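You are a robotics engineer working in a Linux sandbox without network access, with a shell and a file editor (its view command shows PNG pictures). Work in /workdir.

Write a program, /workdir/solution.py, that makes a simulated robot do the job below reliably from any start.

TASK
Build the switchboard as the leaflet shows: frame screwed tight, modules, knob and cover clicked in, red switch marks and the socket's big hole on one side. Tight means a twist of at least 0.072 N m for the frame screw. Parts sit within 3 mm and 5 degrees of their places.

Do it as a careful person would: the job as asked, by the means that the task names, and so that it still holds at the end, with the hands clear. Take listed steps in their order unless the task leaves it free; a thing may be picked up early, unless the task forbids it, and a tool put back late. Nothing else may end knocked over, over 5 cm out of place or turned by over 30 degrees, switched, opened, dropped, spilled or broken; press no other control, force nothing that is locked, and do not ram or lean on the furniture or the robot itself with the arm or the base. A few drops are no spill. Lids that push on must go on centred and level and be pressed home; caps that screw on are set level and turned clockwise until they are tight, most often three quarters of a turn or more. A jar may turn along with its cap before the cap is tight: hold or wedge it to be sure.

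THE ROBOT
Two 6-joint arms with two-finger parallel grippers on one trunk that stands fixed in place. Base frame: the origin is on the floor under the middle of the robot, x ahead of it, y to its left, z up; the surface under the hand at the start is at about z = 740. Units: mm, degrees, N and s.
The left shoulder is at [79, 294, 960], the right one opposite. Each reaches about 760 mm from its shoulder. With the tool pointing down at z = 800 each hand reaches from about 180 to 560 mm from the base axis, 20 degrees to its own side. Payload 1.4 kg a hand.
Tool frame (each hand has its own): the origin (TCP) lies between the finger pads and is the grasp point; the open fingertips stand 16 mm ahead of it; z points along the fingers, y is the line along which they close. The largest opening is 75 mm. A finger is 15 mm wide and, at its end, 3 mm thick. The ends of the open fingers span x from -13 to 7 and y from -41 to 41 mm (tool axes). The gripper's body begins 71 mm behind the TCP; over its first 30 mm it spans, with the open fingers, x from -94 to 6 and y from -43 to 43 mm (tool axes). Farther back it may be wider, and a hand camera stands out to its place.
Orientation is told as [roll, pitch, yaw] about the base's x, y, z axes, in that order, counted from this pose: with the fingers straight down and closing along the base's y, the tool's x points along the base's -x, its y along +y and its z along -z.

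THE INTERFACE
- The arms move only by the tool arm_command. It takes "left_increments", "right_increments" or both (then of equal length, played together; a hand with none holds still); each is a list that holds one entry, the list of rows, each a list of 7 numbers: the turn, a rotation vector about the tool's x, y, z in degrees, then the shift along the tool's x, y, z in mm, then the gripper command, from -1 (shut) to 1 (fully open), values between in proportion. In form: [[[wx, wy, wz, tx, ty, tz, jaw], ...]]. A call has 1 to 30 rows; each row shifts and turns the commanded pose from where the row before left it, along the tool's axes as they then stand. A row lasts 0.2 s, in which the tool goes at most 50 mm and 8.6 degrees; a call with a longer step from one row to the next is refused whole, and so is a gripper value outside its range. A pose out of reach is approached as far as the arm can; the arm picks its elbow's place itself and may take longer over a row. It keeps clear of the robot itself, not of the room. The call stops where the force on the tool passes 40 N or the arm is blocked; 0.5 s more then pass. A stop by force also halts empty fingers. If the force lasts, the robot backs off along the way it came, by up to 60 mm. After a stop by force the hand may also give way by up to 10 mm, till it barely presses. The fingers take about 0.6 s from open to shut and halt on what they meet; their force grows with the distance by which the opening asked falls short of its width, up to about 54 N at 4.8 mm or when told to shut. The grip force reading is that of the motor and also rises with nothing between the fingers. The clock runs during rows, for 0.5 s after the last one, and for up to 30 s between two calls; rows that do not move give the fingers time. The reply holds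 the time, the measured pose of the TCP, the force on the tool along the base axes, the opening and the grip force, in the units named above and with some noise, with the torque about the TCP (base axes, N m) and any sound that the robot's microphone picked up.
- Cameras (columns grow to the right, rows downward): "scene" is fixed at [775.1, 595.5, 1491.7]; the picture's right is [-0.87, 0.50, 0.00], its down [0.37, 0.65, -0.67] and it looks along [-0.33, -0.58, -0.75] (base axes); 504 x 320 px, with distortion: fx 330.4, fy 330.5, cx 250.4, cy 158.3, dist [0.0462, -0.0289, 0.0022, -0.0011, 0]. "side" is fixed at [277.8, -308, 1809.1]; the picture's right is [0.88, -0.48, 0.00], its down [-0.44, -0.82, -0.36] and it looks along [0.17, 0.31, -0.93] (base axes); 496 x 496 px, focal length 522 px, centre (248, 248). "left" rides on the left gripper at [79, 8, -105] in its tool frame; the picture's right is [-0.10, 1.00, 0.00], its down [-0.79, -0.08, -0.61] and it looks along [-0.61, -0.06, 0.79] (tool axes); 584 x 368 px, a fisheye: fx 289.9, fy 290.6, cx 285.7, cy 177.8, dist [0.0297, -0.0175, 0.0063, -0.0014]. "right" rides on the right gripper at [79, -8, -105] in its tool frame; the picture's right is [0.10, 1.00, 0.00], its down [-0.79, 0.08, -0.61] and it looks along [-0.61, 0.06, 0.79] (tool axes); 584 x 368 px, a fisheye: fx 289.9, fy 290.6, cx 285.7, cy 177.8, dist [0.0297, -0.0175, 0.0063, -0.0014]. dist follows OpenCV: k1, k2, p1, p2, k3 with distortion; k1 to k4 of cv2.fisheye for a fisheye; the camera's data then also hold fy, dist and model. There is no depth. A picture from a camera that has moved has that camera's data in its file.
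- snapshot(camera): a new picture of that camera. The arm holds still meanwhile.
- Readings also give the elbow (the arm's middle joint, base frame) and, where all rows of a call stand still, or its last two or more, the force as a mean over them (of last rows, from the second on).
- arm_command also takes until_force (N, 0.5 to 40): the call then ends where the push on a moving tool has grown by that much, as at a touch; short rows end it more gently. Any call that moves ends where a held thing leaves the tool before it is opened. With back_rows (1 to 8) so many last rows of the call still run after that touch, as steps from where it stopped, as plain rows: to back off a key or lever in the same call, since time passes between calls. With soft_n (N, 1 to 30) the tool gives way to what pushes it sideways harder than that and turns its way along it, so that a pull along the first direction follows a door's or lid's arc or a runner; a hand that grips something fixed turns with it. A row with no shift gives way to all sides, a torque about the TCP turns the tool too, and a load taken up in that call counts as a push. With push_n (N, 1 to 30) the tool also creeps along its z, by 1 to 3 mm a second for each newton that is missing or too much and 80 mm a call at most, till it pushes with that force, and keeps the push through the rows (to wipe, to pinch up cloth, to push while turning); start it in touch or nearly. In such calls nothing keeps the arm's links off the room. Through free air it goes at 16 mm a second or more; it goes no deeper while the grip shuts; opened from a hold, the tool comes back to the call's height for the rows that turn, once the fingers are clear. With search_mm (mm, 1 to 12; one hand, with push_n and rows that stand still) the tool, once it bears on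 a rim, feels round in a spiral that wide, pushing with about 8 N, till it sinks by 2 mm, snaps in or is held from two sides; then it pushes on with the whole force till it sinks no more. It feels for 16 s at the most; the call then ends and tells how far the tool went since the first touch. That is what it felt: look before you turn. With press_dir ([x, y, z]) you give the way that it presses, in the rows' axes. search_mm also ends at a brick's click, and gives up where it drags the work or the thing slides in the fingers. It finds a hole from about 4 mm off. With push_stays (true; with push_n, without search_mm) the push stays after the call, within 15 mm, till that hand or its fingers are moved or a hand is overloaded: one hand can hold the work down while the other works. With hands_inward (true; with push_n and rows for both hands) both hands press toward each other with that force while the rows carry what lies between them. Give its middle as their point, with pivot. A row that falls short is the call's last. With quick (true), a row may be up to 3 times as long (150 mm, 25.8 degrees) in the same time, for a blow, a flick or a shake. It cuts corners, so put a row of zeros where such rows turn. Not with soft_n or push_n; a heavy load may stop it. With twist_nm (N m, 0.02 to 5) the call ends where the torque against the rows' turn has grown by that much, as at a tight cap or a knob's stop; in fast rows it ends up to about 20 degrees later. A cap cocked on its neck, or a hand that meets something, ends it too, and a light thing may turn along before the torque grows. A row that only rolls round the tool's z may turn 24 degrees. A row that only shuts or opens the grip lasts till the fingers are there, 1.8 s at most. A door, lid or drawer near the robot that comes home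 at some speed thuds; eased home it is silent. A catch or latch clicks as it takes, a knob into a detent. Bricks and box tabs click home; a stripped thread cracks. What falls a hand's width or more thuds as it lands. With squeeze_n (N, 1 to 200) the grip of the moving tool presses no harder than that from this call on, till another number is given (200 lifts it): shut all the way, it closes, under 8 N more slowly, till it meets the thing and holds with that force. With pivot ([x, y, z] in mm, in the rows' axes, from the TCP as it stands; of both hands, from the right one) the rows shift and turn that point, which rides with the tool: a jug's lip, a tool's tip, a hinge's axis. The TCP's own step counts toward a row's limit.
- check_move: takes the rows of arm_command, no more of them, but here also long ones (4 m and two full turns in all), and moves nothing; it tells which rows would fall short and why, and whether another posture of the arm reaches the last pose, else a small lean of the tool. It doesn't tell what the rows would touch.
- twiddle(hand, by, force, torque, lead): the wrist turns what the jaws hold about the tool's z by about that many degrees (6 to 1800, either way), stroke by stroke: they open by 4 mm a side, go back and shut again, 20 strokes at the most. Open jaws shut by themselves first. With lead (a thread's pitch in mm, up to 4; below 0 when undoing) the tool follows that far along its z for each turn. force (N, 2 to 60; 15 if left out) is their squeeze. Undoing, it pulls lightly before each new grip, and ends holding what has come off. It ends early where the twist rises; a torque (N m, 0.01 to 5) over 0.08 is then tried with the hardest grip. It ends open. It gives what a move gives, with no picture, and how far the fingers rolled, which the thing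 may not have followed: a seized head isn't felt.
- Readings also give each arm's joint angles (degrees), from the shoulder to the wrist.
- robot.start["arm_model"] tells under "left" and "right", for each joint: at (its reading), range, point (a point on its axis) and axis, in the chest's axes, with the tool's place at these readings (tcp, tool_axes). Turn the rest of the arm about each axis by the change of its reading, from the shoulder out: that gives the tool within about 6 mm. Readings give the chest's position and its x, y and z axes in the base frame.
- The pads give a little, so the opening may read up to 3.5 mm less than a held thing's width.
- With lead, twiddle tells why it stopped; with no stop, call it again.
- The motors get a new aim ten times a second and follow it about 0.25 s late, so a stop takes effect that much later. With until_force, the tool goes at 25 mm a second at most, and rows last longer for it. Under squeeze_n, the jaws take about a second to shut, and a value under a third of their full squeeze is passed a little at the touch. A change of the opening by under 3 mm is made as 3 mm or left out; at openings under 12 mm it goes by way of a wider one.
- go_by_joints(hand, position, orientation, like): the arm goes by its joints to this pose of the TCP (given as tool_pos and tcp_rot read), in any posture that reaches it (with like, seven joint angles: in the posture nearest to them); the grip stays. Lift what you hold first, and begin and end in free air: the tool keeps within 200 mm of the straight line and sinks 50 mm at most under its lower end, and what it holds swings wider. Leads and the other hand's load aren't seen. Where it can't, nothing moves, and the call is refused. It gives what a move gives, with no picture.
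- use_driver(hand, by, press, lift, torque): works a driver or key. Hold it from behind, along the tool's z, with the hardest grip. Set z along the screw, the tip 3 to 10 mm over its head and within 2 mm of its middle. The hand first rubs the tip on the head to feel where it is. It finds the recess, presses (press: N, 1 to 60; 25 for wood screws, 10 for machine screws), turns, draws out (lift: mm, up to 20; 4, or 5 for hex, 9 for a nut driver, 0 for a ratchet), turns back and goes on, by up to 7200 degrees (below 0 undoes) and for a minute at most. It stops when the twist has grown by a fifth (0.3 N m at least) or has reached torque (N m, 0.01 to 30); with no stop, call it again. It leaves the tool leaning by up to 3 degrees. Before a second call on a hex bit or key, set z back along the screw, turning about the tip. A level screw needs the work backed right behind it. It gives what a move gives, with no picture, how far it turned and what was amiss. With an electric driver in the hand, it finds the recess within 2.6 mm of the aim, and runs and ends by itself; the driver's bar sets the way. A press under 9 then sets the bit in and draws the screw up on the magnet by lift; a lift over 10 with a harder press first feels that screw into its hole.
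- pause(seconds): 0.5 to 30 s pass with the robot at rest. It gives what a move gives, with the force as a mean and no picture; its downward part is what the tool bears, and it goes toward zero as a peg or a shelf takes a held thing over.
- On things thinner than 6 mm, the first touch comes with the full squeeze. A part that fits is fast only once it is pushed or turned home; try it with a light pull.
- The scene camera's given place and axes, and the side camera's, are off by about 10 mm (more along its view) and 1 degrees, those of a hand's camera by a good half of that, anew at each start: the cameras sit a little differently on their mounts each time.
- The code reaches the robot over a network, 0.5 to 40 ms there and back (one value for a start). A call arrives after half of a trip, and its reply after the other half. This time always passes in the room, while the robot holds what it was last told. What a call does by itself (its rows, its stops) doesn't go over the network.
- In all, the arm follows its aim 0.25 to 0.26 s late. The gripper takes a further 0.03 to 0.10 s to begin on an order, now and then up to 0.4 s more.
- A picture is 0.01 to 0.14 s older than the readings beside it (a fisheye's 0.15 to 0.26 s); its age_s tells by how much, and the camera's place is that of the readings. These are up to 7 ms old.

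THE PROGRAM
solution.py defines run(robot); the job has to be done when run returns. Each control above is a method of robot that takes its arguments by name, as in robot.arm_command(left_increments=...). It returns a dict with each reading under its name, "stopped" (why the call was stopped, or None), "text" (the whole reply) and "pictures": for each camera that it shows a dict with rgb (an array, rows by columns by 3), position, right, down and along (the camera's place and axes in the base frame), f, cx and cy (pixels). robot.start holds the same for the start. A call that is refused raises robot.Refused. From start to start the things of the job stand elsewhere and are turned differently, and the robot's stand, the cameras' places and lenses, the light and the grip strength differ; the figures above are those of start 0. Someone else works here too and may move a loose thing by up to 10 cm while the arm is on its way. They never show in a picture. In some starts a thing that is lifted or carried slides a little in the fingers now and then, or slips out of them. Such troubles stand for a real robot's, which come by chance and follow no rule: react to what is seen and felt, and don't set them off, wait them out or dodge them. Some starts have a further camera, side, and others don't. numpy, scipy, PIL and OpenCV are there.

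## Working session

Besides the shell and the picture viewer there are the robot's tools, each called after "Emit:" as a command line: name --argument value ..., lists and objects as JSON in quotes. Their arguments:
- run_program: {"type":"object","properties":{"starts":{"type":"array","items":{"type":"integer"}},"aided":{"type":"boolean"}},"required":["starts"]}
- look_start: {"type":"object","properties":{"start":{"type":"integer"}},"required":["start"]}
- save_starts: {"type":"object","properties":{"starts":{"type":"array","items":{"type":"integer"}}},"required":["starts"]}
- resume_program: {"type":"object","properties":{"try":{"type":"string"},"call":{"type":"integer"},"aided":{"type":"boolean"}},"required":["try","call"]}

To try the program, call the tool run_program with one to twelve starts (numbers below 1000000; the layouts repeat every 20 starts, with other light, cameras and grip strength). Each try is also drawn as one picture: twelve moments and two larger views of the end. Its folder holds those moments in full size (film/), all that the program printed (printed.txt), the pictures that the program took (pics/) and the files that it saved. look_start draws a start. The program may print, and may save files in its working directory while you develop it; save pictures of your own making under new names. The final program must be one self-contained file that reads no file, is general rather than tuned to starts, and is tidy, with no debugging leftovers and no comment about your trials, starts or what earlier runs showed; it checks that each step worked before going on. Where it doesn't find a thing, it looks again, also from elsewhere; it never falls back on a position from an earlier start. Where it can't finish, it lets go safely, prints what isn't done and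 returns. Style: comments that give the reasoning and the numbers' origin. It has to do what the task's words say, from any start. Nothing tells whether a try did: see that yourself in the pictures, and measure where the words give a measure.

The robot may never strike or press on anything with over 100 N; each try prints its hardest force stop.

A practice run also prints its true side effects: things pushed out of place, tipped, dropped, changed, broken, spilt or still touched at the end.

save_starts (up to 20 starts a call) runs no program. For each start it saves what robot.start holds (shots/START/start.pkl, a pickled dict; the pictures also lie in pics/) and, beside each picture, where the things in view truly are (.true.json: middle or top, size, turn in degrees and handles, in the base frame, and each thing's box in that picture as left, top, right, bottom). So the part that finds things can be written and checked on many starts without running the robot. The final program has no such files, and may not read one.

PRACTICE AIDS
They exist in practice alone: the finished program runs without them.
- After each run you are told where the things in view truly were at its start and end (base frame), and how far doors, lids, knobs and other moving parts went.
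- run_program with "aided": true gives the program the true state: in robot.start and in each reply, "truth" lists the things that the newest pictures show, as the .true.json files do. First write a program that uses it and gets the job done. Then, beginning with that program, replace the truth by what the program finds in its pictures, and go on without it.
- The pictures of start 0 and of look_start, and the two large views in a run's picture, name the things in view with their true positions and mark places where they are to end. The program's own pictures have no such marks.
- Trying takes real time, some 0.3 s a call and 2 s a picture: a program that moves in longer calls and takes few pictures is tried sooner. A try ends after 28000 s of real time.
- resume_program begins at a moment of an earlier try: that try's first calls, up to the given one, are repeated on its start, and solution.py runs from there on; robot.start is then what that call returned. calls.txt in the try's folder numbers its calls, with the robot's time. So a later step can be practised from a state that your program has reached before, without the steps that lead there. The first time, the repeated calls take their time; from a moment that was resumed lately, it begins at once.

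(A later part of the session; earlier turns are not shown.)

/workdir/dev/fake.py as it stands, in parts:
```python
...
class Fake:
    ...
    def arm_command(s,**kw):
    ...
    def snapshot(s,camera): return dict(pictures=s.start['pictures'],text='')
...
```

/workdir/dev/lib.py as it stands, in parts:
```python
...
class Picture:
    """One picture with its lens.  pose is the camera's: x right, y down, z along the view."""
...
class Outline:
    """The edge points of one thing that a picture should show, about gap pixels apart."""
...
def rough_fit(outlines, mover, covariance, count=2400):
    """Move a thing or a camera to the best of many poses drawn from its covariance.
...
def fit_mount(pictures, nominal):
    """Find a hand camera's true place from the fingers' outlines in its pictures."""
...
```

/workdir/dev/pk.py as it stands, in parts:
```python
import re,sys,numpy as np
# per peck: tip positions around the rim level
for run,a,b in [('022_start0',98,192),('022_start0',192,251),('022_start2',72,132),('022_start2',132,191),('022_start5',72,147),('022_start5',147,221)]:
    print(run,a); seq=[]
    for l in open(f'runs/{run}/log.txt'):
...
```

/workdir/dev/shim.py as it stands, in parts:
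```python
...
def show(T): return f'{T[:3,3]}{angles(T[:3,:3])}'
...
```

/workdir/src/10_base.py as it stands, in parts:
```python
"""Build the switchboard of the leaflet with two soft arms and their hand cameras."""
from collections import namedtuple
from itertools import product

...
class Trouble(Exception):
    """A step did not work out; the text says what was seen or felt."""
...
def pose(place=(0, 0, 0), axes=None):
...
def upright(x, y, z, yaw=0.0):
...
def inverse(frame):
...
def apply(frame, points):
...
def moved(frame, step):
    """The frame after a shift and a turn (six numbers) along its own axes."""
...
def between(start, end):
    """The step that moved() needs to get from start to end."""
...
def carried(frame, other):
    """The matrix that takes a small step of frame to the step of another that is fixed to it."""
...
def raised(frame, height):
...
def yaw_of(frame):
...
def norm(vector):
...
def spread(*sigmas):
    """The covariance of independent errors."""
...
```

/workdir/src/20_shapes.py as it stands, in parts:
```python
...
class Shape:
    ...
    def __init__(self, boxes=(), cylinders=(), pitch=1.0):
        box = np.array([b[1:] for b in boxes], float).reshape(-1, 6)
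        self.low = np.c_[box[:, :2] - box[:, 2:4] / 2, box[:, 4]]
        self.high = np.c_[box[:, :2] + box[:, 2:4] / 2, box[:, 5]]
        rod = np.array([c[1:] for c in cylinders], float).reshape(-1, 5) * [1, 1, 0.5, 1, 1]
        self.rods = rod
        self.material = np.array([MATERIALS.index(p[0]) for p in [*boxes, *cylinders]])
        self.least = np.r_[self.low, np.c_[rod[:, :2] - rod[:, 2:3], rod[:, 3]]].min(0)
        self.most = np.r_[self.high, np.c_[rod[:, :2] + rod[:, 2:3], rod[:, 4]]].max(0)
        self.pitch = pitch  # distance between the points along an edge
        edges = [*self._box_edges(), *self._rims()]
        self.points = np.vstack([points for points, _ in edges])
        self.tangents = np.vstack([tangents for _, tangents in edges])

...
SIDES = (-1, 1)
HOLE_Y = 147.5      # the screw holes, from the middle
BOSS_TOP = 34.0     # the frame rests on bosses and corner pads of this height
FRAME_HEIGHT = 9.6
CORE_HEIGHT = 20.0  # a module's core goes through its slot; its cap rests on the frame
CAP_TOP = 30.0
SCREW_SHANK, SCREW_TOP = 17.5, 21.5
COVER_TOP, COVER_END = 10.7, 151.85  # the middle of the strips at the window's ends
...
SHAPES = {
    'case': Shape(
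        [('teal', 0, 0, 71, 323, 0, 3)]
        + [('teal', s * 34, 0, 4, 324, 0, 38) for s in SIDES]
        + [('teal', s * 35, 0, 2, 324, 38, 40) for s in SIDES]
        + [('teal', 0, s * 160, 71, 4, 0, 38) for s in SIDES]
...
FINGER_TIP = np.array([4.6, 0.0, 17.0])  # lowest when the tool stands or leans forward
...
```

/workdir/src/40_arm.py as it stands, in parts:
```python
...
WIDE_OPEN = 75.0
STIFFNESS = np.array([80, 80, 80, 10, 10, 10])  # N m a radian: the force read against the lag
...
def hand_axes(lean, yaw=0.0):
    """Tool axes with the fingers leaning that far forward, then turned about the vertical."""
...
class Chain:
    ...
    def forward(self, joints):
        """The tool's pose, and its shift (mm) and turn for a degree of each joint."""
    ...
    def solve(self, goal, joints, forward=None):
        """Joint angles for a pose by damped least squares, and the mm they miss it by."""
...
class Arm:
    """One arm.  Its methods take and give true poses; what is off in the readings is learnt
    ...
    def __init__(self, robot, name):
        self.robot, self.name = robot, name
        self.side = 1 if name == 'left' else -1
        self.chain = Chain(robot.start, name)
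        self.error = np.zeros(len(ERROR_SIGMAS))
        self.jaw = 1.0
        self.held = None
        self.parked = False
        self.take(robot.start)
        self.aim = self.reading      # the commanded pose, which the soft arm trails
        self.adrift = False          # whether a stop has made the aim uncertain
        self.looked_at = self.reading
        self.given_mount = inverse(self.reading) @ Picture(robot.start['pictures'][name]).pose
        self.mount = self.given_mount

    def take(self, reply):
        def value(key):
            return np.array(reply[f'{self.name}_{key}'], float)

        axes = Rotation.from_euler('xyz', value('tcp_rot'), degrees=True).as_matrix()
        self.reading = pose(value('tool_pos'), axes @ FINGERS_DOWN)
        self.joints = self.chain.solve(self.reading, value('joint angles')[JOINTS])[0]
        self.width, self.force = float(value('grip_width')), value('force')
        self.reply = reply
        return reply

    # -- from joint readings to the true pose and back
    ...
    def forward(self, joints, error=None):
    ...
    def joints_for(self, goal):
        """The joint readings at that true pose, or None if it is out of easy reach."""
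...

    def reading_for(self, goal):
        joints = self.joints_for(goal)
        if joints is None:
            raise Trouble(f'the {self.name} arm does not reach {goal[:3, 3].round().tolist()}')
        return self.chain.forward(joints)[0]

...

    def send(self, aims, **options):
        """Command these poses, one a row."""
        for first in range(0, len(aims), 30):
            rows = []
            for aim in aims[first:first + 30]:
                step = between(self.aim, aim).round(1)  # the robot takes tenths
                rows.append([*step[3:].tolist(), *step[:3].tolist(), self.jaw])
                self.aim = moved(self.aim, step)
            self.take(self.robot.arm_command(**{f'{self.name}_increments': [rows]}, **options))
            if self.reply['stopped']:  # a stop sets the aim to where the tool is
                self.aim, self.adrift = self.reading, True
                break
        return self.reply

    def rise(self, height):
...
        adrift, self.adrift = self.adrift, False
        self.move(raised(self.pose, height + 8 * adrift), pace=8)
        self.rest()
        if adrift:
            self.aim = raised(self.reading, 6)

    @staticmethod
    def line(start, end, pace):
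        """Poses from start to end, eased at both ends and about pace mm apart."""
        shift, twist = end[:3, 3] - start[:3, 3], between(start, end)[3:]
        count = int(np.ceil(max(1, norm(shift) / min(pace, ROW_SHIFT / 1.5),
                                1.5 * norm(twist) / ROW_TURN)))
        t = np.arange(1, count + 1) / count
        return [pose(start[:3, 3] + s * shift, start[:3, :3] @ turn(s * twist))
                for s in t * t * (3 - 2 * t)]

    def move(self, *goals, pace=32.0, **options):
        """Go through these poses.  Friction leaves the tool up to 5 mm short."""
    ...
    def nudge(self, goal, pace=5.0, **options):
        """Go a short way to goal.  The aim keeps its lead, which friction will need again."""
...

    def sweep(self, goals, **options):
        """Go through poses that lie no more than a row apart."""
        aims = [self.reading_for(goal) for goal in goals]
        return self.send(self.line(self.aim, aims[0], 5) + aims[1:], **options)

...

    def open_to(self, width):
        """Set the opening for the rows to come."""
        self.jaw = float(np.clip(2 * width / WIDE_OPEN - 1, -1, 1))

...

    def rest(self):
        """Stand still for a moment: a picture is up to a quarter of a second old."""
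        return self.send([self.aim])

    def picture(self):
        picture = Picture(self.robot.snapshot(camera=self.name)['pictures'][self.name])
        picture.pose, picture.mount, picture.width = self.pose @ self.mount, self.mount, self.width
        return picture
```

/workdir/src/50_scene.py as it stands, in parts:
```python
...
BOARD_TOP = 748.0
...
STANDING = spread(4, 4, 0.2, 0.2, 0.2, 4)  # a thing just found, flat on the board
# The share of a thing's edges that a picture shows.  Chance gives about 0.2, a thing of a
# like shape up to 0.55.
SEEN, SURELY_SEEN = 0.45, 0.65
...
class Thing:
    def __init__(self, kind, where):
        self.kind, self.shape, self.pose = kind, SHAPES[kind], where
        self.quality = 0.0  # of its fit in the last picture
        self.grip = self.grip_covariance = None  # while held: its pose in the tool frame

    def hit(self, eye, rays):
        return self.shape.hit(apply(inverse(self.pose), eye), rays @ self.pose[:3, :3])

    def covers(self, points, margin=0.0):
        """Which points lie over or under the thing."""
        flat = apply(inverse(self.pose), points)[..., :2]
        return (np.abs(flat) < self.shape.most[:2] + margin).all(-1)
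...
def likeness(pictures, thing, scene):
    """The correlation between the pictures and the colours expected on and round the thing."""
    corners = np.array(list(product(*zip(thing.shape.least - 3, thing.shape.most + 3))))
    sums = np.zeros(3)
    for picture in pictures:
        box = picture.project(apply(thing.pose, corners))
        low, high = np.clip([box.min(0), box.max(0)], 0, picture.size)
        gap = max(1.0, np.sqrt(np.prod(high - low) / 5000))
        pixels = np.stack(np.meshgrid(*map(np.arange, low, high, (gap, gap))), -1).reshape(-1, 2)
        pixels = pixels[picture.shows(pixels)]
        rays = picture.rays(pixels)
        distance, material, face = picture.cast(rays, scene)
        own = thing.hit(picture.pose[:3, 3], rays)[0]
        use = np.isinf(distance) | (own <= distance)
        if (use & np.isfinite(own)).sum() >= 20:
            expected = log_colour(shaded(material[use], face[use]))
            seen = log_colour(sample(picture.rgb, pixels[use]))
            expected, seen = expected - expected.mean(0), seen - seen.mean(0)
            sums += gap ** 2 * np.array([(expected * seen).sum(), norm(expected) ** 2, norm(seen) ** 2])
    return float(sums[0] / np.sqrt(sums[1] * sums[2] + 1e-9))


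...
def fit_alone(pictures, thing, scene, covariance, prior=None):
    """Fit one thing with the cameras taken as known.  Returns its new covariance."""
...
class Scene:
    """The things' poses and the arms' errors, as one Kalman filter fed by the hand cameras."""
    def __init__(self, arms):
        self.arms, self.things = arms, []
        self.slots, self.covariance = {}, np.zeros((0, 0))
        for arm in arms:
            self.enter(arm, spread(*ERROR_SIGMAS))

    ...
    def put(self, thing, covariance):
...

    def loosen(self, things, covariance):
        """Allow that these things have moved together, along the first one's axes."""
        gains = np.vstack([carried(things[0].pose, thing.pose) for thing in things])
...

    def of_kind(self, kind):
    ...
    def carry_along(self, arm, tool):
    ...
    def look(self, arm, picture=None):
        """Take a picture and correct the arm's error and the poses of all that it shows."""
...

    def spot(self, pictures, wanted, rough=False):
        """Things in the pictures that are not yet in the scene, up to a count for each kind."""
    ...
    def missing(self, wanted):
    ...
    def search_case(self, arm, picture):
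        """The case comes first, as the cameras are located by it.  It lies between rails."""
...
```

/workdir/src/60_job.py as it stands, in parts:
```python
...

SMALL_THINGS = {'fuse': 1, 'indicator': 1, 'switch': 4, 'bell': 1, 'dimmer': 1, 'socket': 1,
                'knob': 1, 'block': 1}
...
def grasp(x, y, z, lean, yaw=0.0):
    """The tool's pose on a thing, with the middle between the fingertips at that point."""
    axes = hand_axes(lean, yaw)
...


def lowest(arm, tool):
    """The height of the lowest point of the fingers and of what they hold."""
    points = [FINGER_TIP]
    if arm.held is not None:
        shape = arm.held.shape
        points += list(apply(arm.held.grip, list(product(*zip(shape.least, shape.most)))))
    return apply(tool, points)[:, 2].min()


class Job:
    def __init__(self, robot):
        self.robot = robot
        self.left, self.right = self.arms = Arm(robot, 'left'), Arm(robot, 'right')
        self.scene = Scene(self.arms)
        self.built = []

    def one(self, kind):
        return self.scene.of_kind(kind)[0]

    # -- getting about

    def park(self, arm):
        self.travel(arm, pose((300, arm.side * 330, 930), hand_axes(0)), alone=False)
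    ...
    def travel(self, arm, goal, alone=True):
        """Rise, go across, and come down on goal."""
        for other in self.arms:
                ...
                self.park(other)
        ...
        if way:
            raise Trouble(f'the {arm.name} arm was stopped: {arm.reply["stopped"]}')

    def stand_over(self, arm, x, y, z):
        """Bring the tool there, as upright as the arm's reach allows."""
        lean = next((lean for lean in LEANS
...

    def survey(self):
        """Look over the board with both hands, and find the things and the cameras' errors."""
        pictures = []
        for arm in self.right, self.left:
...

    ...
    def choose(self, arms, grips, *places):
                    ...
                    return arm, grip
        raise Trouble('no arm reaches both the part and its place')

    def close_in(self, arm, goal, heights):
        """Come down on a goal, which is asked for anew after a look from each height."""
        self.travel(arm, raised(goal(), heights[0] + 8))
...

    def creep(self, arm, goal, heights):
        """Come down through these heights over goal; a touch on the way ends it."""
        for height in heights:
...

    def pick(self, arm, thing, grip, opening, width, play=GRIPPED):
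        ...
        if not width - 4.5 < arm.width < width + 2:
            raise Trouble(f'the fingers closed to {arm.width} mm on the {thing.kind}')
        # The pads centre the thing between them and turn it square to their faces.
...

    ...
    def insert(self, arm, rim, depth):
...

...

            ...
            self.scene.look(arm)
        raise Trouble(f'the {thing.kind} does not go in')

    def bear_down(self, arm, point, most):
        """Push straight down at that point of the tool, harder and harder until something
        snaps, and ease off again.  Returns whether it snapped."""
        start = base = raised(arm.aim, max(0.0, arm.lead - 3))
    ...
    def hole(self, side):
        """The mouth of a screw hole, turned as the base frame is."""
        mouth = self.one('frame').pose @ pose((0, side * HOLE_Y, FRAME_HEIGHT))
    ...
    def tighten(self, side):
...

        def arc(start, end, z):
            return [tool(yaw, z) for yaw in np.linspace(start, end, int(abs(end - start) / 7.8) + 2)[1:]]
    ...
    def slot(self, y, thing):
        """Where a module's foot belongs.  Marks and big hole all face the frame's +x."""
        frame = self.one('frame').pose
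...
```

```bash
cd /workdir
git init -q . 2>/dev/null; mkdir -p old; cp src/60_job.py old/60_job_ctx5.py; rm src/60_job.py
cat > src/60_handling.py <<'EOF'
# ----------------------------------------------------------------------------
# Finding, picking, inserting and pressing
# ----------------------------------------------------------------------------

SMALL_THINGS = {'fuse': 1, 'indicator': 1, 'switch': 4, 'bell': 1, 'dimmer': 1, 'socket': 1,
                'knob': 1, 'block': 1}
LONG_THINGS = {'frame': 1, 'cover': 1}
# Places of the left tool, mirrored for the right one, from which its camera overlooks that
# half of the table, with an opening each: the fingers then hide something else every time.
VIEWS = ((440, 80, 920, 75), (450, 170, 910, 40), (460, 280, 910, 75), (560, 280, 855, 10))
MORE_VIEWS = ((540, 150, 870, 75), (470, 370, 915, 10), (330, 300, 920, 75), (330, 100, 920, 10))
LEANS = range(0, 55, 5)  # a leaning hand reaches farther: 4 mm a degree
HEADROOM = 20.0  # over the highest part; the arm hangs up to 9 mm under its aim
TOUCH = 10.0     # mm of lead: about 3 N more than friction takes
PRESSES = (6, 10, 14, 17, 20, 23, 26, 28, 30, 32)  # N; a push fit takes up to about 25
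GIVE = 0.3       # mm a newton: how a latch and the arm's links yield
TRIES = 6

# How far things move unseen, in mm and degrees along and about their own axes.
NUDGED = spread(4, 4, 0, 0, 0, 3)            # a loose thing since it was last seen
GRIPPED = spread(0.4, 0.2, 0.4, 0.7, 3, 0.5)  # about the pads, as they close
LET_GO = spread(1.5, 1.5, 1.5, 2, 2, 2)
JOSTLED = spread(0.7, 0.7, 0, 0, 0, 0.2)     # the case has play between its rails


def grasp(x, y, z, lean, yaw=0.0):
    """The tool's pose on a thing, with the middle between the fingertips at that point."""
    axes = hand_axes(lean, yaw)
    return pose(np.array([x, y, z]) - axes @ FINGER_TIP, axes)


def either_way(x, y, z):
    """Grasps for a thing that may lie either way round, the most upright ones first."""
    return [upright(0, 0, 0, yaw) @ grasp(x, y, z, lean) for lean in LEANS for yaw in (0, 180)]


def distance(first, second):
    return norm(first[:3, 3] - second[:3, 3])


def lowest(arm, tool):
    """The height of the lowest point of the fingers and of what they hold."""
    points = [FINGER_TIP]
    if arm.held is not None:
        points += list(apply(arm.held.grip, arm.held.shape.corners))
    return apply(tool, points)[:, 2].min()


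class Handling:
    """What the two arms can do with the things of the scene."""

    def __init__(self, robot):
        self.robot = robot
        self.left, self.right = self.arms = Arm(robot, 'left'), Arm(robot, 'right')
        self.scene = Scene(self.arms)
        self.built = []  # the parts that are in the case

    def one(self, kind):
        return self.scene.of_kind(kind)[0]

    def nearer_first(self, place):
        """The arms; the nearer one reaches better, is stiffer and presses harder."""
        return sorted(self.arms, key=lambda arm: norm(place[:3, 3] - arm.chain.points[0]))

    # -- getting about

    def travel_height(self):
        tops = [apply(thing.pose, thing.shape.corners)[:, 2].max()
                for thing in self.scene.things if thing.grip is None]
        return max([BOARD_TOP + 45] + tops) + HEADROOM

    def go(self, arm, goal):
        """Rise, go across, and come down on goal."""
        arm.parked = False
        way = [arm.pose, goal]
        gaps = [self.travel_height() - lowest(arm, tool) for tool in way]
        way = [arm.drawn_in(raised(tool, gap)) for tool, gap in zip(way, gaps) if gap > 3]
        for tool in way + [goal]:
            # A light arm that sticks for a moment is taken for blocked; it gets a second go.
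            if arm.move(tool)['stopped'] and arm.move(tool, pace=16)['stopped']:
                raise Trouble(f'the {arm.name} arm was stopped: {arm.reply["stopped"]}')

    def park(self, arm):
        if not arm.parked:
            self.go(arm, pose((300, arm.side * 330, 930), hand_axes(0)))
            arm.parked = True

    def travel(self, arm, goal):
        """Go there with the other arm out of the way."""
        self.park(self.left if arm is self.right else self.right)
        self.go(arm, goal)

    def close_in(self, arm, goal, heights):
        """Come down on a goal, which is asked for anew after a look from each height."""
        self.travel(arm, arm.drawn_in(raised(goal(), heights[0] + 8)))
        for height in heights:
            arm.nudge(raised(goal(), height))
            arm.rest()
            self.scene.look(arm)

    def creep(self, arm, goal, heights):
        """Come down through these heights over goal; a touch on the way ends it."""
        for height in heights:
            if arm.nudge(raised(goal, height))['stopped'] or arm.lead > TOUCH:
                return

    def look_again(self, arm):
        """Look after the hand has been at the case."""
        self.scene.loosen([self.one('case'), *self.built], JOSTLED)
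        return self.scene.look(arm)

    def withdraw(self, arm, height=25):
        arm.rise(height)
        self.look_again(arm)

    # -- finding

    def stand_over(self, arm, x, y, z, opening):
        """Bring the tool there, as upright as the arm's reach allows."""
        lean = next((lean for lean in LEANS
                     if arm.joints_for(pose((x + 15, y, z), hand_axes(lean))) is not None), 35)
        arm.open_to(opening)
        self.travel(arm, arm.drawn_in(pose((x, y, z), hand_axes(lean))))
        arm.rest()

    def survey(self):
        """Look over the board with both hands, and find the things and the cameras' errors."""
        pictures = []
        for arm in self.right, self.left:
            first = Picture(self.robot.start['pictures'][arm.name])
            first.width, own = self.robot.start[f'{arm.name}_grip_width'], []
            for x, y, z, opening in VIEWS:
                self.stand_over(arm, x, arm.side * y, z, opening)
                picture = arm.picture()
                own.append(picture)
                if len(own) <= 2:
                    arm.mount = fit_mount([first] + own, arm.given_mount)
                    picture.pose, picture.mount = arm.pose @ arm.mount, arm.mount
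                if self.scene.things:
                    self.scene.look(arm, picture)
                else:
                    self.scene.search_case(arm, picture)
                if self.scene.things:
                    self.scene.search([picture], SMALL_THINGS)
                    pictures.append(self.scene.look(arm, picture))
        if not self.scene.things:
            raise Trouble('the case is not to be seen')
        self.scene.search(pictures, LONG_THINGS)

    def search(self, wanted, near=None):
        """Look from one place after another, first near a given one, till nothing is missing."""
        views = [(arm, x, arm.side * y, z, opening) for arm in self.arms
                 for x, y, z, opening in VIEWS + MORE_VIEWS]
        if near is not None:
            x, y = near[:2, 3]
            views.sort(key=lambda view: norm(np.array(view[1:3]) - [x - 40, y]))
        pictures = []
        for view in views:
            if not self.scene.missing(wanted):
                return
            self.stand_over(*view)
            pictures.append(self.scene.look(view[0]))
            self.scene.search(pictures[-3:], wanted)
        if self.scene.missing(wanted):
            raise Trouble(f'not to be seen: {", ".join(self.scene.missing(wanted))}')

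    def loose(self, kind):
        """The loose thing of that kind that is nearest to the case."""
        counts = {**SMALL_THINGS, **LONG_THINGS}
        if kind in counts:
            self.search({kind: counts[kind]}, self.scene.last_seen.get(kind))
        things = [thing for thing in self.scene.of_kind(kind) if thing not in self.built]
        if not things:
            raise Trouble(f'no loose {kind} is to be seen')
        return min(things, key=lambda thing: distance(thing.pose, self.one('case').pose))

    # -- picking and placing

    def choose(self, arms, grips, *places):
        """The first grip, and an arm, with which a thing is reached at all these places, with
        room to come down on them from above."""
        for grip in grips:
            for arm in arms:
                if all(arm.has_room(raised(place @ grip, height))
                       for place in places for height in (0, 50)):
                    return arm, grip
        raise Trouble('no arm reaches both the part and its place')

    def pick(self, arm, thing, grip, width, play=GRIPPED):
        """Take a thing that is that wide at the grip, and see how it sits in the fingers."""
        arm.open_to(width + 15)
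        self.scene.loosen([thing], NUDGED * (0.1 if thing.kind == 'screw' else 1))
        self.travel(arm, arm.drawn_in(raised(thing.pose @ grip, 53)))
        for height in 45, 20:
            arm.nudge(raised(thing.pose @ grip, height))
            arm.rest()
            self.scene.look(arm)
            if thing.quality < SEEN:
                self.scene.forget(thing)
                raise Trouble(f'the {thing.kind} is no longer where it was')
        self.creep(arm, thing.pose @ grip, (12, 6, 3, 1, 0))
        off = between(grip, inverse(thing.pose) @ arm.pose)
        if norm(off[:3]) > 5:
            raise Trouble(f'the fingers met something over the {thing.kind}')
        arm.grip(0, squeeze_n=200)
        if not width - 4.5 < arm.width < width + 2:
            raise Trouble(f'the fingers closed to {arm.width} mm on the {thing.kind}')
        # The pads centre the thing between them and turn it square to their faces.
        arm.hold(thing, inverse(moved(grip, off * [1, 0, 1, 0, 1, 0])), play)
        arm.rise(25)
        self.scene.look(arm)

    def release(self, arm, more=10):
        """Stop pushing, and open by that much."""
        thing = arm.held
        arm.ease()
        arm.let_go()
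        self.scene.put(thing, LET_GO)
        arm.grip(arm.width + more)

    def feel_around(self, arm, point):
        """Slide a point of the tool over a rim under a light push, in a spiral out and back.
        The tool trails its aim by some millimetres, so it circles less widely than that."""
        middle = arm.pushing(raised(arm.aim, arm.lead - 3), 1.5, point)
        t = np.linspace(0, 1, 60)
        radius, phase = 4.5 * np.sin(np.pi * t) ** 0.7, 2 * np.pi * 7.5 * t
        arm.send([pose((x, y, 0)) @ middle
                  for x, y in zip(radius * np.cos(phase), radius * np.sin(phase))])

    def sink(self, arm, rim, depth):
        """Lower the held thing, feeling for the way if it meets something.  Returns whether its
        foot has got that deep under rim."""
        goal = rim @ inverse(arm.held.grip)

        def height():
            return between(rim, arm.pose @ arm.held.grip)[2]

        beyond = -depth - 1.5
        self.creep(arm, goal, [*np.arange(beyond, height() - 2, 1.8)[::-1], beyond])
        if height() > -depth:
            arm.ease()
            arm.nudge(raised(goal, height()))
            self.feel_around(arm, arm.held.grip[:3, 3])
            self.creep(arm, goal, (beyond, beyond))
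        return height() < -depth

    def insert(self, arm, rim):
        """Bring the held thing's foot 3 mm into the opening whose mouth is at rim()."""
        thing = arm.held

        def goal():
            return rim() @ inverse(thing.grip)

        self.close_in(arm, goal, (24, 12))
        for _ in range(TRIES):
            if self.sink(arm, rim(), 3):
                return
            arm.ease()
            arm.rise(17)
            arm.nudge(raised(goal(), 11))
            arm.rest()
            self.look_again(arm)
        raise Trouble(f'the {thing.kind} does not go in')

    # -- pressing

    def bear_down(self, arm, point, most):
        """Push straight down at that point of the tool, harder and harder until something
        snaps, and ease off again."""
        start = base = raised(arm.aim, max(0.0, arm.lead - 3))
        first, snaps, last = apply(arm.pose, point), arm.snaps, 0
        for force in (force for force in PRESSES if force <= most):
            # The aim follows the tool as it sinks, and counters its drift to the side.
            gone = apply(arm.pose, point) - first
            start = pose(-0.7 * gone * [1, 1, 0]) @ start
            base = raised(start, gone[2])
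            aim = arm.pushing(raised(base, -GIVE * (force - last)), force, point)
            last = force
            if arm.send(arm.line(arm.aim, aim, 8) + [aim, aim])['stopped']:
                return
            if arm.snaps > snaps:
                break
        arm.send(arm.line(arm.aim, raised(base, GIVE * last), 16))

    def touch(self, where, opening=0, across=False):
        """Set the fingertips on where(), side by side along its y or, if across, along its x.
        At a lean of 15 degrees they lie under the soft wrist, and a push does not bend it."""
        arm = self.nearer_first(where())[0]
        tips = [grasp(0, 0, 0, lean, -90 * arm.side * across) for lean in LEANS if lean >= 15]
        tip = self.choose([arm], tips, where())[1]
        arm.open_to(opening)
        self.close_in(arm, lambda: where() @ tip, (12,))
        self.creep(arm, where() @ tip, (6, 3, 1, -1))
        return arm

    # -- when a step has gone wrong

    def put_back(self, arm):
        """Return the held thing to where it was picked up."""
        thing = arm.held
        self.close_in(arm, lambda: thing.home @ inverse(thing.grip), (30, 18))
        if thing.kind == 'screw':  # it stands in a hole of the block
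            self.insert(arm, lambda: raised(thing.home, SHAPES['block'].most[2]))
        self.creep(arm, thing.home @ inverse(thing.grip), (12, 8, 5, 3, 1.5, 0))
        self.release(arm)

    def clear_hands(self):
        """Leave both hands empty and in free air."""
        for arm in self.arms:
            if arm.held is not None and arm.has_lost():
                self.scene.forget(arm.let_go())
            if arm.held is not None:
                arm.ease()
                arm.rise(20)
                self.put_back(arm)
            if not arm.parked:
                arm.ease()
                arm.grip(min(WIDE_OPEN, arm.width + 10))
                arm.rise(30)


EOF
cat > src/70_job.py <<'EOF'
# ----------------------------------------------------------------------------
# The leaflet's steps
# ----------------------------------------------------------------------------

# The modules in the leaflet's order, and the middles of their slots along the frame.
LAYOUT = [('fuse', 125), ('indicator', 100), ('switch', 75), ('switch', 50), ('switch', 25),
          ('switch', 0), ('bell', -25), ('dimmer', -62.5), ('socket', -112.5)]
CASE_RIM = 40.0
SCREW_DEPTH = 12.5  # a loose screw sinks this far into the frame, and then has 5 mm to go
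STROKE = 210.0      # degrees; the wrist rolls 118 each way
STROKES = 24        # at a pitch of 0.8 mm, the 5 mm take eleven
TWIST = 0.09        # N m: a quarter more than tight.  The hardest grip slips at about 0.14
ATTEMPTS = 4

ASKEW = spread(0.6, 0.4, 3, 1, 3, 0.5)       # a module that is part way in its slot
SEATED = spread(0.5, 0.5, 0.5, 0.4, 0.4, 0.3)


class Job(Handling):
    def steps(self):
        """What is to be done, in order.  A step that went wrong can be taken again."""
        screws = [('left', 1), ('right', -1)]
        steps = [('finding the parts', self.survey), ('seating the frame', self.seat_frame)]
        steps += [(f'setting the {name} screw', partial(self.set_screw, side))
                  for name, side in screws]
        steps += [(f'tightening the {name} screw', partial(self.tighten, side))
                  for name, side in screws]
        for number, (kind, y) in enumerate(LAYOUT, 1):
            steps += [(f'setting the {kind} in slot {number}', partial(self.set_module, kind, y)),
                      (f'clicking in the {kind} in slot {number}', partial(self.click_module, y))]
        return steps + [('setting the knob', self.set_knob), ('clicking the knob on', self.click_knob),
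                        ('setting the cover', self.set_cover), ('clicking the cover on', self.click_cover)]

    def attempt(self, name, step):
        for _ in range(ATTEMPTS):
            try:
                step()
                return True
            except (Trouble, self.robot.Refused) as trouble:
                print(f'Trouble with {name}: {trouble}')
            self.recover()
        return False

    def recover(self):
        """Clear the hands; if that goes wrong too, it is tried again from where it got to."""
        for _ in range(ATTEMPTS):
            try:
                return self.clear_hands()
            except (Trouble, self.robot.Refused) as trouble:
                print(f'Trouble with clearing the hands: {trouble}')
        for arm in self.arms:
            if arm.held is not None:
                self.release(arm)

    def on_frame(self, x, y, z):
        """A place on the frame, that far over its top."""
        return self.one('frame').pose @ pose((x, y, FRAME_HEIGHT + z))

    def mount(self, arm, where, covariance):
        """Let go of the held thing, which is expected there, and look at it from above."""
        thing = arm.held
        self.release(arm)
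        thing.pose = where
        self.scene.put(thing, covariance)
        self.built.append(thing)
        self.withdraw(arm)

    # -- the frame and its screws

    def seat_frame(self):
        frame, case = self.loose('frame'), self.one('case')
        flip = 180 * (abs(between(case.pose, frame.pose)[5]) > 90)

        def place(z):
            return case.pose @ upright(0, 0, z, flip)

        # The fingers go into the slots beside the middle one and close on its two ribs.
        arm, grip = self.choose(self.nearer_first(frame.pose), either_way(-3, 0, 0.5),
                                frame.pose, place(BOSS_TOP))
        self.pick(arm, frame, grip, 27.4)
        self.insert(arm, lambda: place(CASE_RIM))
        self.creep(arm, place(BOSS_TOP) @ inverse(frame.grip), (1, 0))
        self.mount(arm, place(BOSS_TOP), spread(1, 1, 2, 1, 2, 0.4))
        corners = apply(inverse(place(BOSS_TOP)) @ frame.pose, frame.shape.corners)
        if frame.quality < SEEN or np.abs(corners - frame.shape.corners).max() > 3:
            self.built.remove(frame)
            raise Trouble('the frame does not lie flat in the case')

    def hole(self, side):
        """The mouth of a screw hole, turned as the base frame is."""
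        mouth = self.on_frame(0, side * HOLE_Y, 0)
        return mouth @ upright(0, 0, 0, -yaw_of(mouth))

    def set_screw(self, side):
        # The screws are too small to be searched for, but they stand in a block.
        if len(self.scene.of_kind('screw')) == sum(part.kind == 'screw' for part in self.built):
            block = self.loose('block').pose
            for y in 20, -20:
                self.scene.put(Thing('screw', upright(*apply(block, (0, y, 0)))),
                               spread(1, 1, 0.5, 1, 1, 0.1))
        screw = self.loose('screw')
        arm, grip = self.choose(self.nearer_first(screw.pose),
                                [grasp(-1.5, 0, 14.5, lean) for lean in LEANS],
                                screw.pose, self.hole(side))
        self.pick(arm, screw, grip, 9)
        self.insert(arm, lambda: self.hole(side))
        # Under the frame comes the hole in the case; feeling for it draws the frame in line.
        self.sink(arm, self.hole(side), SCREW_DEPTH - 2)
        self.mount(arm, raised(self.hole(side), -SCREW_DEPTH), spread(0.5, 0.5, 2, 1, 1, 0.1))

    def tighten(self, side):
        """Turn the screw by its head.  The screwdriver is too long for the arms to stand it on
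        the far screw, and the fingers give twice the twist that is needed."""
        screw = min(self.scene.of_kind('screw'), key=lambda s: distance(s.pose, self.hole(side)))
        arm = self.nearer_first(screw.pose)[0]
        away = self.hole(side)[:3, 3] - arm.chain.points[0]
        middle = np.degrees(np.arctan2(away[1], away[0]))
        first, last = middle + STROKE / 2, middle - STROKE / 2

        def tool(yaw, z):
            return self.hole(side) @ upright(0, 0, 0, yaw) @ grip @ pose((0, 0, 0)) if z is None else \
                raised(self.hole(side) @ upright(0, 0, 0, yaw) @ grip, z)

        def arc(start, end, z, pace=7.8):
            return [tool(yaw, z) for yaw in np.linspace(start, end, int(abs(end - start) / pace) + 2)]

        grips = [grasp(-1.5, 0, 0, lean) for lean in LEANS]
        grip = next((grip for grip in grips if all(
            arm.has_room(raised(self.hole(side) @ upright(0, 0, 0, yaw) @ grip, 25), 8)
            for yaw in np.linspace(first, last, 9))), grips[-1])

        # Looks from three sides tell how the tool swerves as the wrist rolls.
        arm.open_to(22)
        self.close_in(arm, lambda: tool(last, 0), (25,))
        for start, end in (last, middle), (middle, first):
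            arm.sweep(arc(start, end, 25))
            arm.rest()
            self.scene.look(arm)
        self.creep(arm, tool(first, 0), (12, 6))
        turns = stops = 0
        for _ in range(STROKES):
            # The seated head is 4 mm high, and the pads ride up off it unless they are kept
            # on the frame.  A stop on twist is checked by a slow, short stroke.
            self.creep(arm, tool(first, 0), (2, 0.7))
            arm.sweep([tool(first, 0)] * 2, push=3)
            arm.grip(0, squeeze_n=200)
            stroke = arc(first, first - 70, 0, 3) if stops else arc(first, last, 0)
            stopped = arm.sweep(stroke, push=3, twist_nm=TWIST)['stopped'] or ''
            held = arm.width > 6
            turns += held and not stops
            stops = stops + 1 if held and 'torque' in stopped else 0
            arm.ease()
            arm.grip(22)
            gap = between(self.hole(side), screw.pose)[2] + SCREW_SHANK
            if gap < 2.5 and (stops >= 2 or turns >= STROKES - 6):
                return self.withdraw(arm)
            now = between(tool(middle, 0), arm.pose)[3:] @ tool(middle, 0)[2, :3] + middle
            arm.sweep(arc(now, first, 3))
            arm.rest()
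            self.scene.loosen([screw], spread(0.1, 0.1, 0.7, 0.1, 0.1, 0.1))
            self.look_again(arm)
        raise Trouble('the screw does not come tight on the frame')

    # -- the push fits

    def click(self, seat, spot, opening=0, across=False):
        """Press the last part that was set until it snaps in at seat().  spot() gives the place
        to press on, along the frame's axes."""
        part = self.built[-1]
        for attempt in range(ATTEMPTS):
            place = spot()
            arm = self.touch(lambda: upright(*self.on_frame(*place)[:3, 3]), opening, across)
            snaps = arm.snaps
            self.bear_down(arm, FINGER_TIP, PRESSES[-1] if attempt else 28)
            snapped = arm.snaps > snaps
            part.pose = raised(seat(), 0 if snapped else 1.5)
            self.scene.put(part, SEATED if snapped else ASKEW)
            self.withdraw(arm)
            # A part that sits low and level after more than any catch takes went in unheard.
            off = between(seat(), part.pose)
            level = part.quality >= SEEN and norm(off[:3]) < 3 and norm(off[3:5]) < 2
            if snapped or (level and attempt):
                return
        raise Trouble(f'the {part.kind} does not snap in')

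    def slot(self, y, module):
        """Where a module's foot belongs.  Marks and big hole all face the frame's +x."""
        seat = self.on_frame(0, y, -CORE_HEIGHT)
        keyed = module.kind in ('switch', 'socket')
        return seat @ upright(0, 0, 0, 180 * (not keyed and abs(between(seat, module.pose)[5]) > 90))

    def set_module(self, kind, y):
        module = self.loose(kind)

        def rim():
            return raised(self.slot(y, module), CORE_HEIGHT)

        # The fingers hold the cap by its long sides, as the latches are on the ends.
        arm, grip = self.choose(self.nearer_first(module.pose), either_way(-2, 0, 22.5),
                                module.pose, rim())
        self.pick(arm, module, grip, 2 * module.shape.most[1])
        self.insert(arm, rim)
        # The latches meet the frame at a depth of 6 mm.  Pushed in from the grip they enter
        # together, where a fingertip would wedge the module with one latch in.
        self.creep(arm, rim() @ inverse(module.grip), (-6,))
        self.bear_down(arm, module.grip[:3, 3], 17)
        self.mount(arm, raised(rim(), -12), ASKEW)

    def click_module(self, y):
        module = self.built[-1]
        dimmer = module.kind == 'dimmer'  # the fingers stand either side of its shaft

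        def spot():
            # A module that sits askew is pressed nearer to its high end.
            along = np.clip(4 * np.degrees(module.pose[2, 0]), -14, 14)
            top = CAP_TOP if dimmer else module.shape.most[2]
            return apply(inverse(self.on_frame(0, 0, 0)) @ module.pose, (along, 0, top))

        self.click(lambda: self.slot(y, module), spot, 14 * dimmer)

    def knob_seat(self):
        foot = apply(self.one('dimmer').pose, (0, 0, CAP_TOP + 1))
        return upright(*foot, yaw_of(self.one('knob').pose))

    def set_knob(self):
        knob = self.loose('knob')

        def rim():
            return raised(self.knob_seat(), SHAPES['dimmer'].most[2] - CAP_TOP - 0.5)

        arm, grip = self.choose(self.nearer_first(knob.pose), either_way(-2, 0, 3.5),
                                knob.pose, rim())
        self.pick(arm, knob, grip, 28)
        self.insert(arm, rim)
        self.sink(arm, rim(), 5)
        self.mount(arm, raised(self.knob_seat(), 1.5), spread(0.5, 0.5, 1.5, 1, 1, 0.1))

    def click_knob(self):
        knob = self.one('knob')
        self.click(self.knob_seat, lambda: apply(inverse(self.on_frame(0, 0, 0)) @ knob.pose,
                                                 (0, 0, knob.shape.most[2])), 8)

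    def cover_seat(self):
        seat = self.on_frame(0, 0, 0)
        return seat @ upright(0, 0, 0, 180 * (abs(between(seat, self.one('cover').pose)[5]) > 90))

    def cover_offsets(self):
        """How far the two ends of the cover lie beside their places, along the frame's axes."""
        ends = np.array([(0, side * COVER_END, 0) for side in SIDES])
        onto_frame = inverse(self.on_frame(0, 0, 0))
        return (apply(onto_frame @ self.one('cover').pose, ends)
                - apply(onto_frame @ self.cover_seat(), ends))[:, :2]

    def set_cover(self):
        cover = self.loose('cover')

        def goal():
            return self.cover_seat() @ inverse(cover.grip)

        # The cover is wider than the jaws, but light enough to be held by a strip at its end.
        grips = [upright(0, 0, 0, yaw) @ grasp(-12, side * COVER_END, 2.5, lean)
                 for lean in LEANS for yaw in (0, 180) for side in SIDES]
        arm, grip = self.choose(self.arms, grips, cover.pose, self.cover_seat())
        self.pick(arm, cover, grip, 28.3, spread(0.4, 0.3, 0.4, 3, 3, 1))
        self.close_in(arm, goal, (40, 26, 15))
        # The finger in the window meets the modules at a height of 7.5 mm.  From there the
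        # cover drops, so it must be within the millimetre that its window has to spare.
        for _ in range(3):
            self.creep(arm, goal(), (12, 10))
            for _ in range(TRIES):
                self.creep(arm, goal(), (9,))
                self.scene.carry_along(arm, arm.pose)
                if np.abs(self.cover_offsets()).max() < 0.6:
                    break
            arm.rest()
            self.scene.look(arm)
            if np.abs(self.cover_offsets()).max() < 0.8:
                break
        self.mount(arm, raised(cover.pose, 1 - between(self.cover_seat(), cover.pose)[2]),
                   spread(1, 1, 1, 0.4, 1, 0.4))

    def click_cover(self):
        # The catches are at the middle: the open fingers stand on both long strips there.
        self.click(self.cover_seat, lambda: (0, 0, COVER_TOP + 1), 60, across=True)


def run(robot):
    job = Job(robot)
    steps = job.steps()
    try:
        while steps and job.attempt(*steps[0]):
            steps.pop(0)
    finally:
        job.recover()
        for arm in job.arms:
            job.attempt(f'parking the {arm.name} arm', partial(job.park, arm))
        if steps:
            print('Not done: ' + '; '.join(name for name, _ in steps) + '.')
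        else:
            print('The switchboard is built.')
EOF
python3 - <<'EOF'
p='src/70_job.py'; s=open(p).read()
a=s.index("            return self.hole(side) @ upright(0, 0, 0, yaw) @ grip @ pose"); b=s.index("        def arc(")
s=s[:a]+"            return raised(self.hole(side) @ upright(0, 0, 0, yaw) @ grip, z)\n\n"+s[b:]
open(p,'w').write(s)
p='src/10_base.py'; s=open(p).read()
s=s.replace("from collections import namedtuple\n","import re\nfrom collections import namedtuple\nfrom functools import partial\n")
open(p,'w').write(s)
p='src/20_shapes.py'; s=open(p).read()
s=s.replace("        self.pitch = pitch ","        self.corners = np.array(list(product(*zip(self.least, self.most))))\n        self.pitch = pitch ")
open(p,'w').write(s)
p='src/40_arm.py'; s=open(p).read()
s=s.replace("""        self.held = None
        self.parked = False
""","""        self.held, self.held_width = None, 0.0
        self.parked = False
        self.snaps = 0               # how many have been heard
""")
s=s.replace("""        self.width, self.force = float(value('grip_width')), value('force')
        self.reply = reply
        return reply
""","""        self.width = float(value('grip_width'))
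        self.reply = self.listen(reply)

    def listen(self, reply):
        self.snaps += bool(re.search(r'heard:.*\\bsnap\\b', reply.get('text') or ''))
        return reply
""")
s=s.replace("""    def reading_for(self, goal):""","""    def outward(self, goal, length):
        \"\"\"That pose, moved level away from the arm's foot.\"\"\"
        away = (goal[:3, 3] - self.chain.points[0]) * [1, 1, 0]
        return pose(away * length / norm(away)) @ goal

    def has_room(self, goal, margin=12.0):
        \"\"\"Whether the goal is in reach, with a margin for what later looks may show.\"\"\"
        return self.joints_for(self.outward(goal, margin)) is not None

    def drawn_in(self, goal):
        \"\"\"A pose in free air, drawn toward the arm's foot as far as its reach demands.\"\"\"
        nearer = (self.outward(goal, -length) for length in range(0, 150, 10))
        return next((tool for tool in nearer if self.joints_for(tool) is not None), goal)

    def reading_for(self, goal):""")
a=s.index("    def send("); b=s.index("    @staticmethod\n    def line")
s=s[:a]+'''    def send(self, aims, **options):
        """Command these poses, one a row."""
        for first in range(0, len(aims), 30):
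            rows, last = [], self.aim
            for aim in aims[first:first + 30]:
                step = between(last, aim).round(1)  # the robot takes tenths
                rows.append([*step[3:].tolist(), *step[:3].tolist(), self.jaw])
                last = moved(last, step)
            self.take(self.robot.arm_command(**{f'{self.name}_increments': [rows]}, **options))
            self.aim = last
            if self.reply['stopped']:  # a stop sets the aim to where the tool is
                self.aim, self.adrift = self.reading, True
            if self.held is not None and self.has_lost():
                raise Trouble(f'the {self.held.kind} has slipped out of the fingers')
            if self.reply['stopped']:
                break
        return self.reply

'''+s[b:]
a=s.index("    def sweep("); b=s.index("    def open_to")
s=s[:a]+'''    def sweep(self, goals, push=0.0, **options):
        """Go through poses that lie no more than a row apart, pushing down with the fingers."""
        aims = [self.pushing(self.reading_for(goal), push, FINGER_TIP) for goal in goals]
        return self.send(self.line(self.aim, aims[0], 5) + aims[1:], **options)

    def rise(self, height):
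        """Go straight up into free air.  After a stop under load the tool springs back from its
        aim by a centimetre; here the aim is found again, as the tool trails it by some 6 mm."""
        adrift, self.adrift = self.adrift, False
        self.move(self.drawn_in(raised(self.pose, height + 8 * adrift)), pace=8)
        self.rest()
        if adrift:
            self.aim = raised(self.reading, 6)

    @property
    def lead(self):
        """How far the aim lies under the tool: up to 6 mm on the way down, more at a touch."""
        return self.reading[2, 3] - self.aim[2, 3]

    def ease(self):
        """Stop pushing down."""
        if self.lead > 3:
            self.send(self.line(self.aim, raised(self.aim, self.lead - 2), 16))

    def pushing(self, aim, force, point):
        """That aim, led on so that the soft joints push a point of the tool straight down."""
        joints = self.chain.solve(aim, self.joints)[0]
        tool, gains = self.forward(joints)
        down = np.array([0, 0, -force])
        moment = np.cross(tool[:3, :3] @ point, down)
        torques = (np.degrees(down @ gains[:3]) + moment @ gains[3:]) / 1000
        return self.chain.forward(joints + np.degrees(torques / STIFFNESS))[0]

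    # -- the hand

'''+s[b:]
s=s.replace('''    def rest(self):''','''    def hold(self, thing, grip, play):
        """Note that the thing is held at grip, give or take play about the pads."""
        self.held, self.held_width = thing, self.width
        thing.home, thing.grip = thing.pose, grip
        thing.grip_covariance = thing.about_pads(play)

    def has_lost(self):
        return self.width < 0.4 * self.held_width

    def let_go(self):
        thing, self.held = self.held, None
        thing.pose, thing.grip = self.pose @ thing.grip, None
        return thing

    def rest(self):''')
s=s.replace("""        picture = Picture(self.robot.snapshot(camera=self.name)['pictures'][self.name])
""","""        reply = self.listen(self.robot.snapshot(camera=self.name))
        picture = Picture(reply['pictures'][self.name])
""")
open(p,'w').write(s)

p='src/50_scene.py'; s=open(p).read()
s=s.replace("""        self.grip = self.grip_covariance = None  # while held: its pose in the tool frame
""","""        self.grip = self.grip_covariance = None  # while held: its pose in the tool frame
        self.home = where   # where it was picked up

    def about_pads(self, covariance):
        \"\"\"The covariance of its pose for one that holds at the fingertips.\"\"\"
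        lever = carried(pose(apply(inverse(self.grip), FINGER_TIP)), np.eye(4))
        return lever @ covariance @ lever.T
""")
s=s.replace("""        self.slots, self.covariance = {}, np.zeros((0, 0))
""","""        self.slots, self.covariance = {}, np.zeros((0, 0))
        self.last_seen = {}  # for each kind, where one went missing
""")
s=s.replace("""    def loosen(self""","""    def forget(self, thing):
        self.things.remove(thing)
        self.last_seen[thing.kind] = thing.pose

    def loosen(self""")
a=s.index("        if arm.held is not None:\n            held = arm.held"); b=s.index("    def spot(")
s=s[:a]+'''        if arm.held is not None:
            self.fit_held(picture, arm.held, tool)
            self.carry_along(arm, arm.pose)
        return picture

    def fit_held(self, picture, held, tool):
        """See how a thing sits in the fingers.  One camera tells its depth poorly, so it is
        taken to have slid only if that fits clearly better."""
        prior, fits = held.pose, []
        for slid in 0, 1:
            held.pose, covariance = prior, held.grip_covariance + slid * held.about_pads(SLID)
            rough_fit([Outline(picture, held, self.things)], held, covariance, 900 + 1500 * slid)
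            covariance = fit_alone([picture], held, self.things, covariance, prior)
            fits.append((held.quality - 0.12 * slid, held.quality, held.pose, covariance))
        _, held.quality, held.pose, covariance = max(fits, key=lambda fit: fit[0])
        if held.quality >= SEEN:
            held.grip, held.grip_covariance = inverse(tool) @ held.pose, covariance

'''+s[b:]
s=s.replace("# The share of a thing's edges","SLID = spread(2.5, 0.2, 3, 0.7, 6, 0.5)    # a thing that has slid between the pads\n# The share of a thing's edges")
s=s.replace("""    corners = np.array(list(product(*zip(thing.shape.least - 3, thing.shape.most + 3))))
""","""    corners = np.array(list(product(*zip(thing.shape.least - 3, thing.shape.most + 3))))
""")
open(p,'w').write(s)
EOF
grep -n "def rise" src/40_arm.py
```

```text
203:    def rise(self, height):
```

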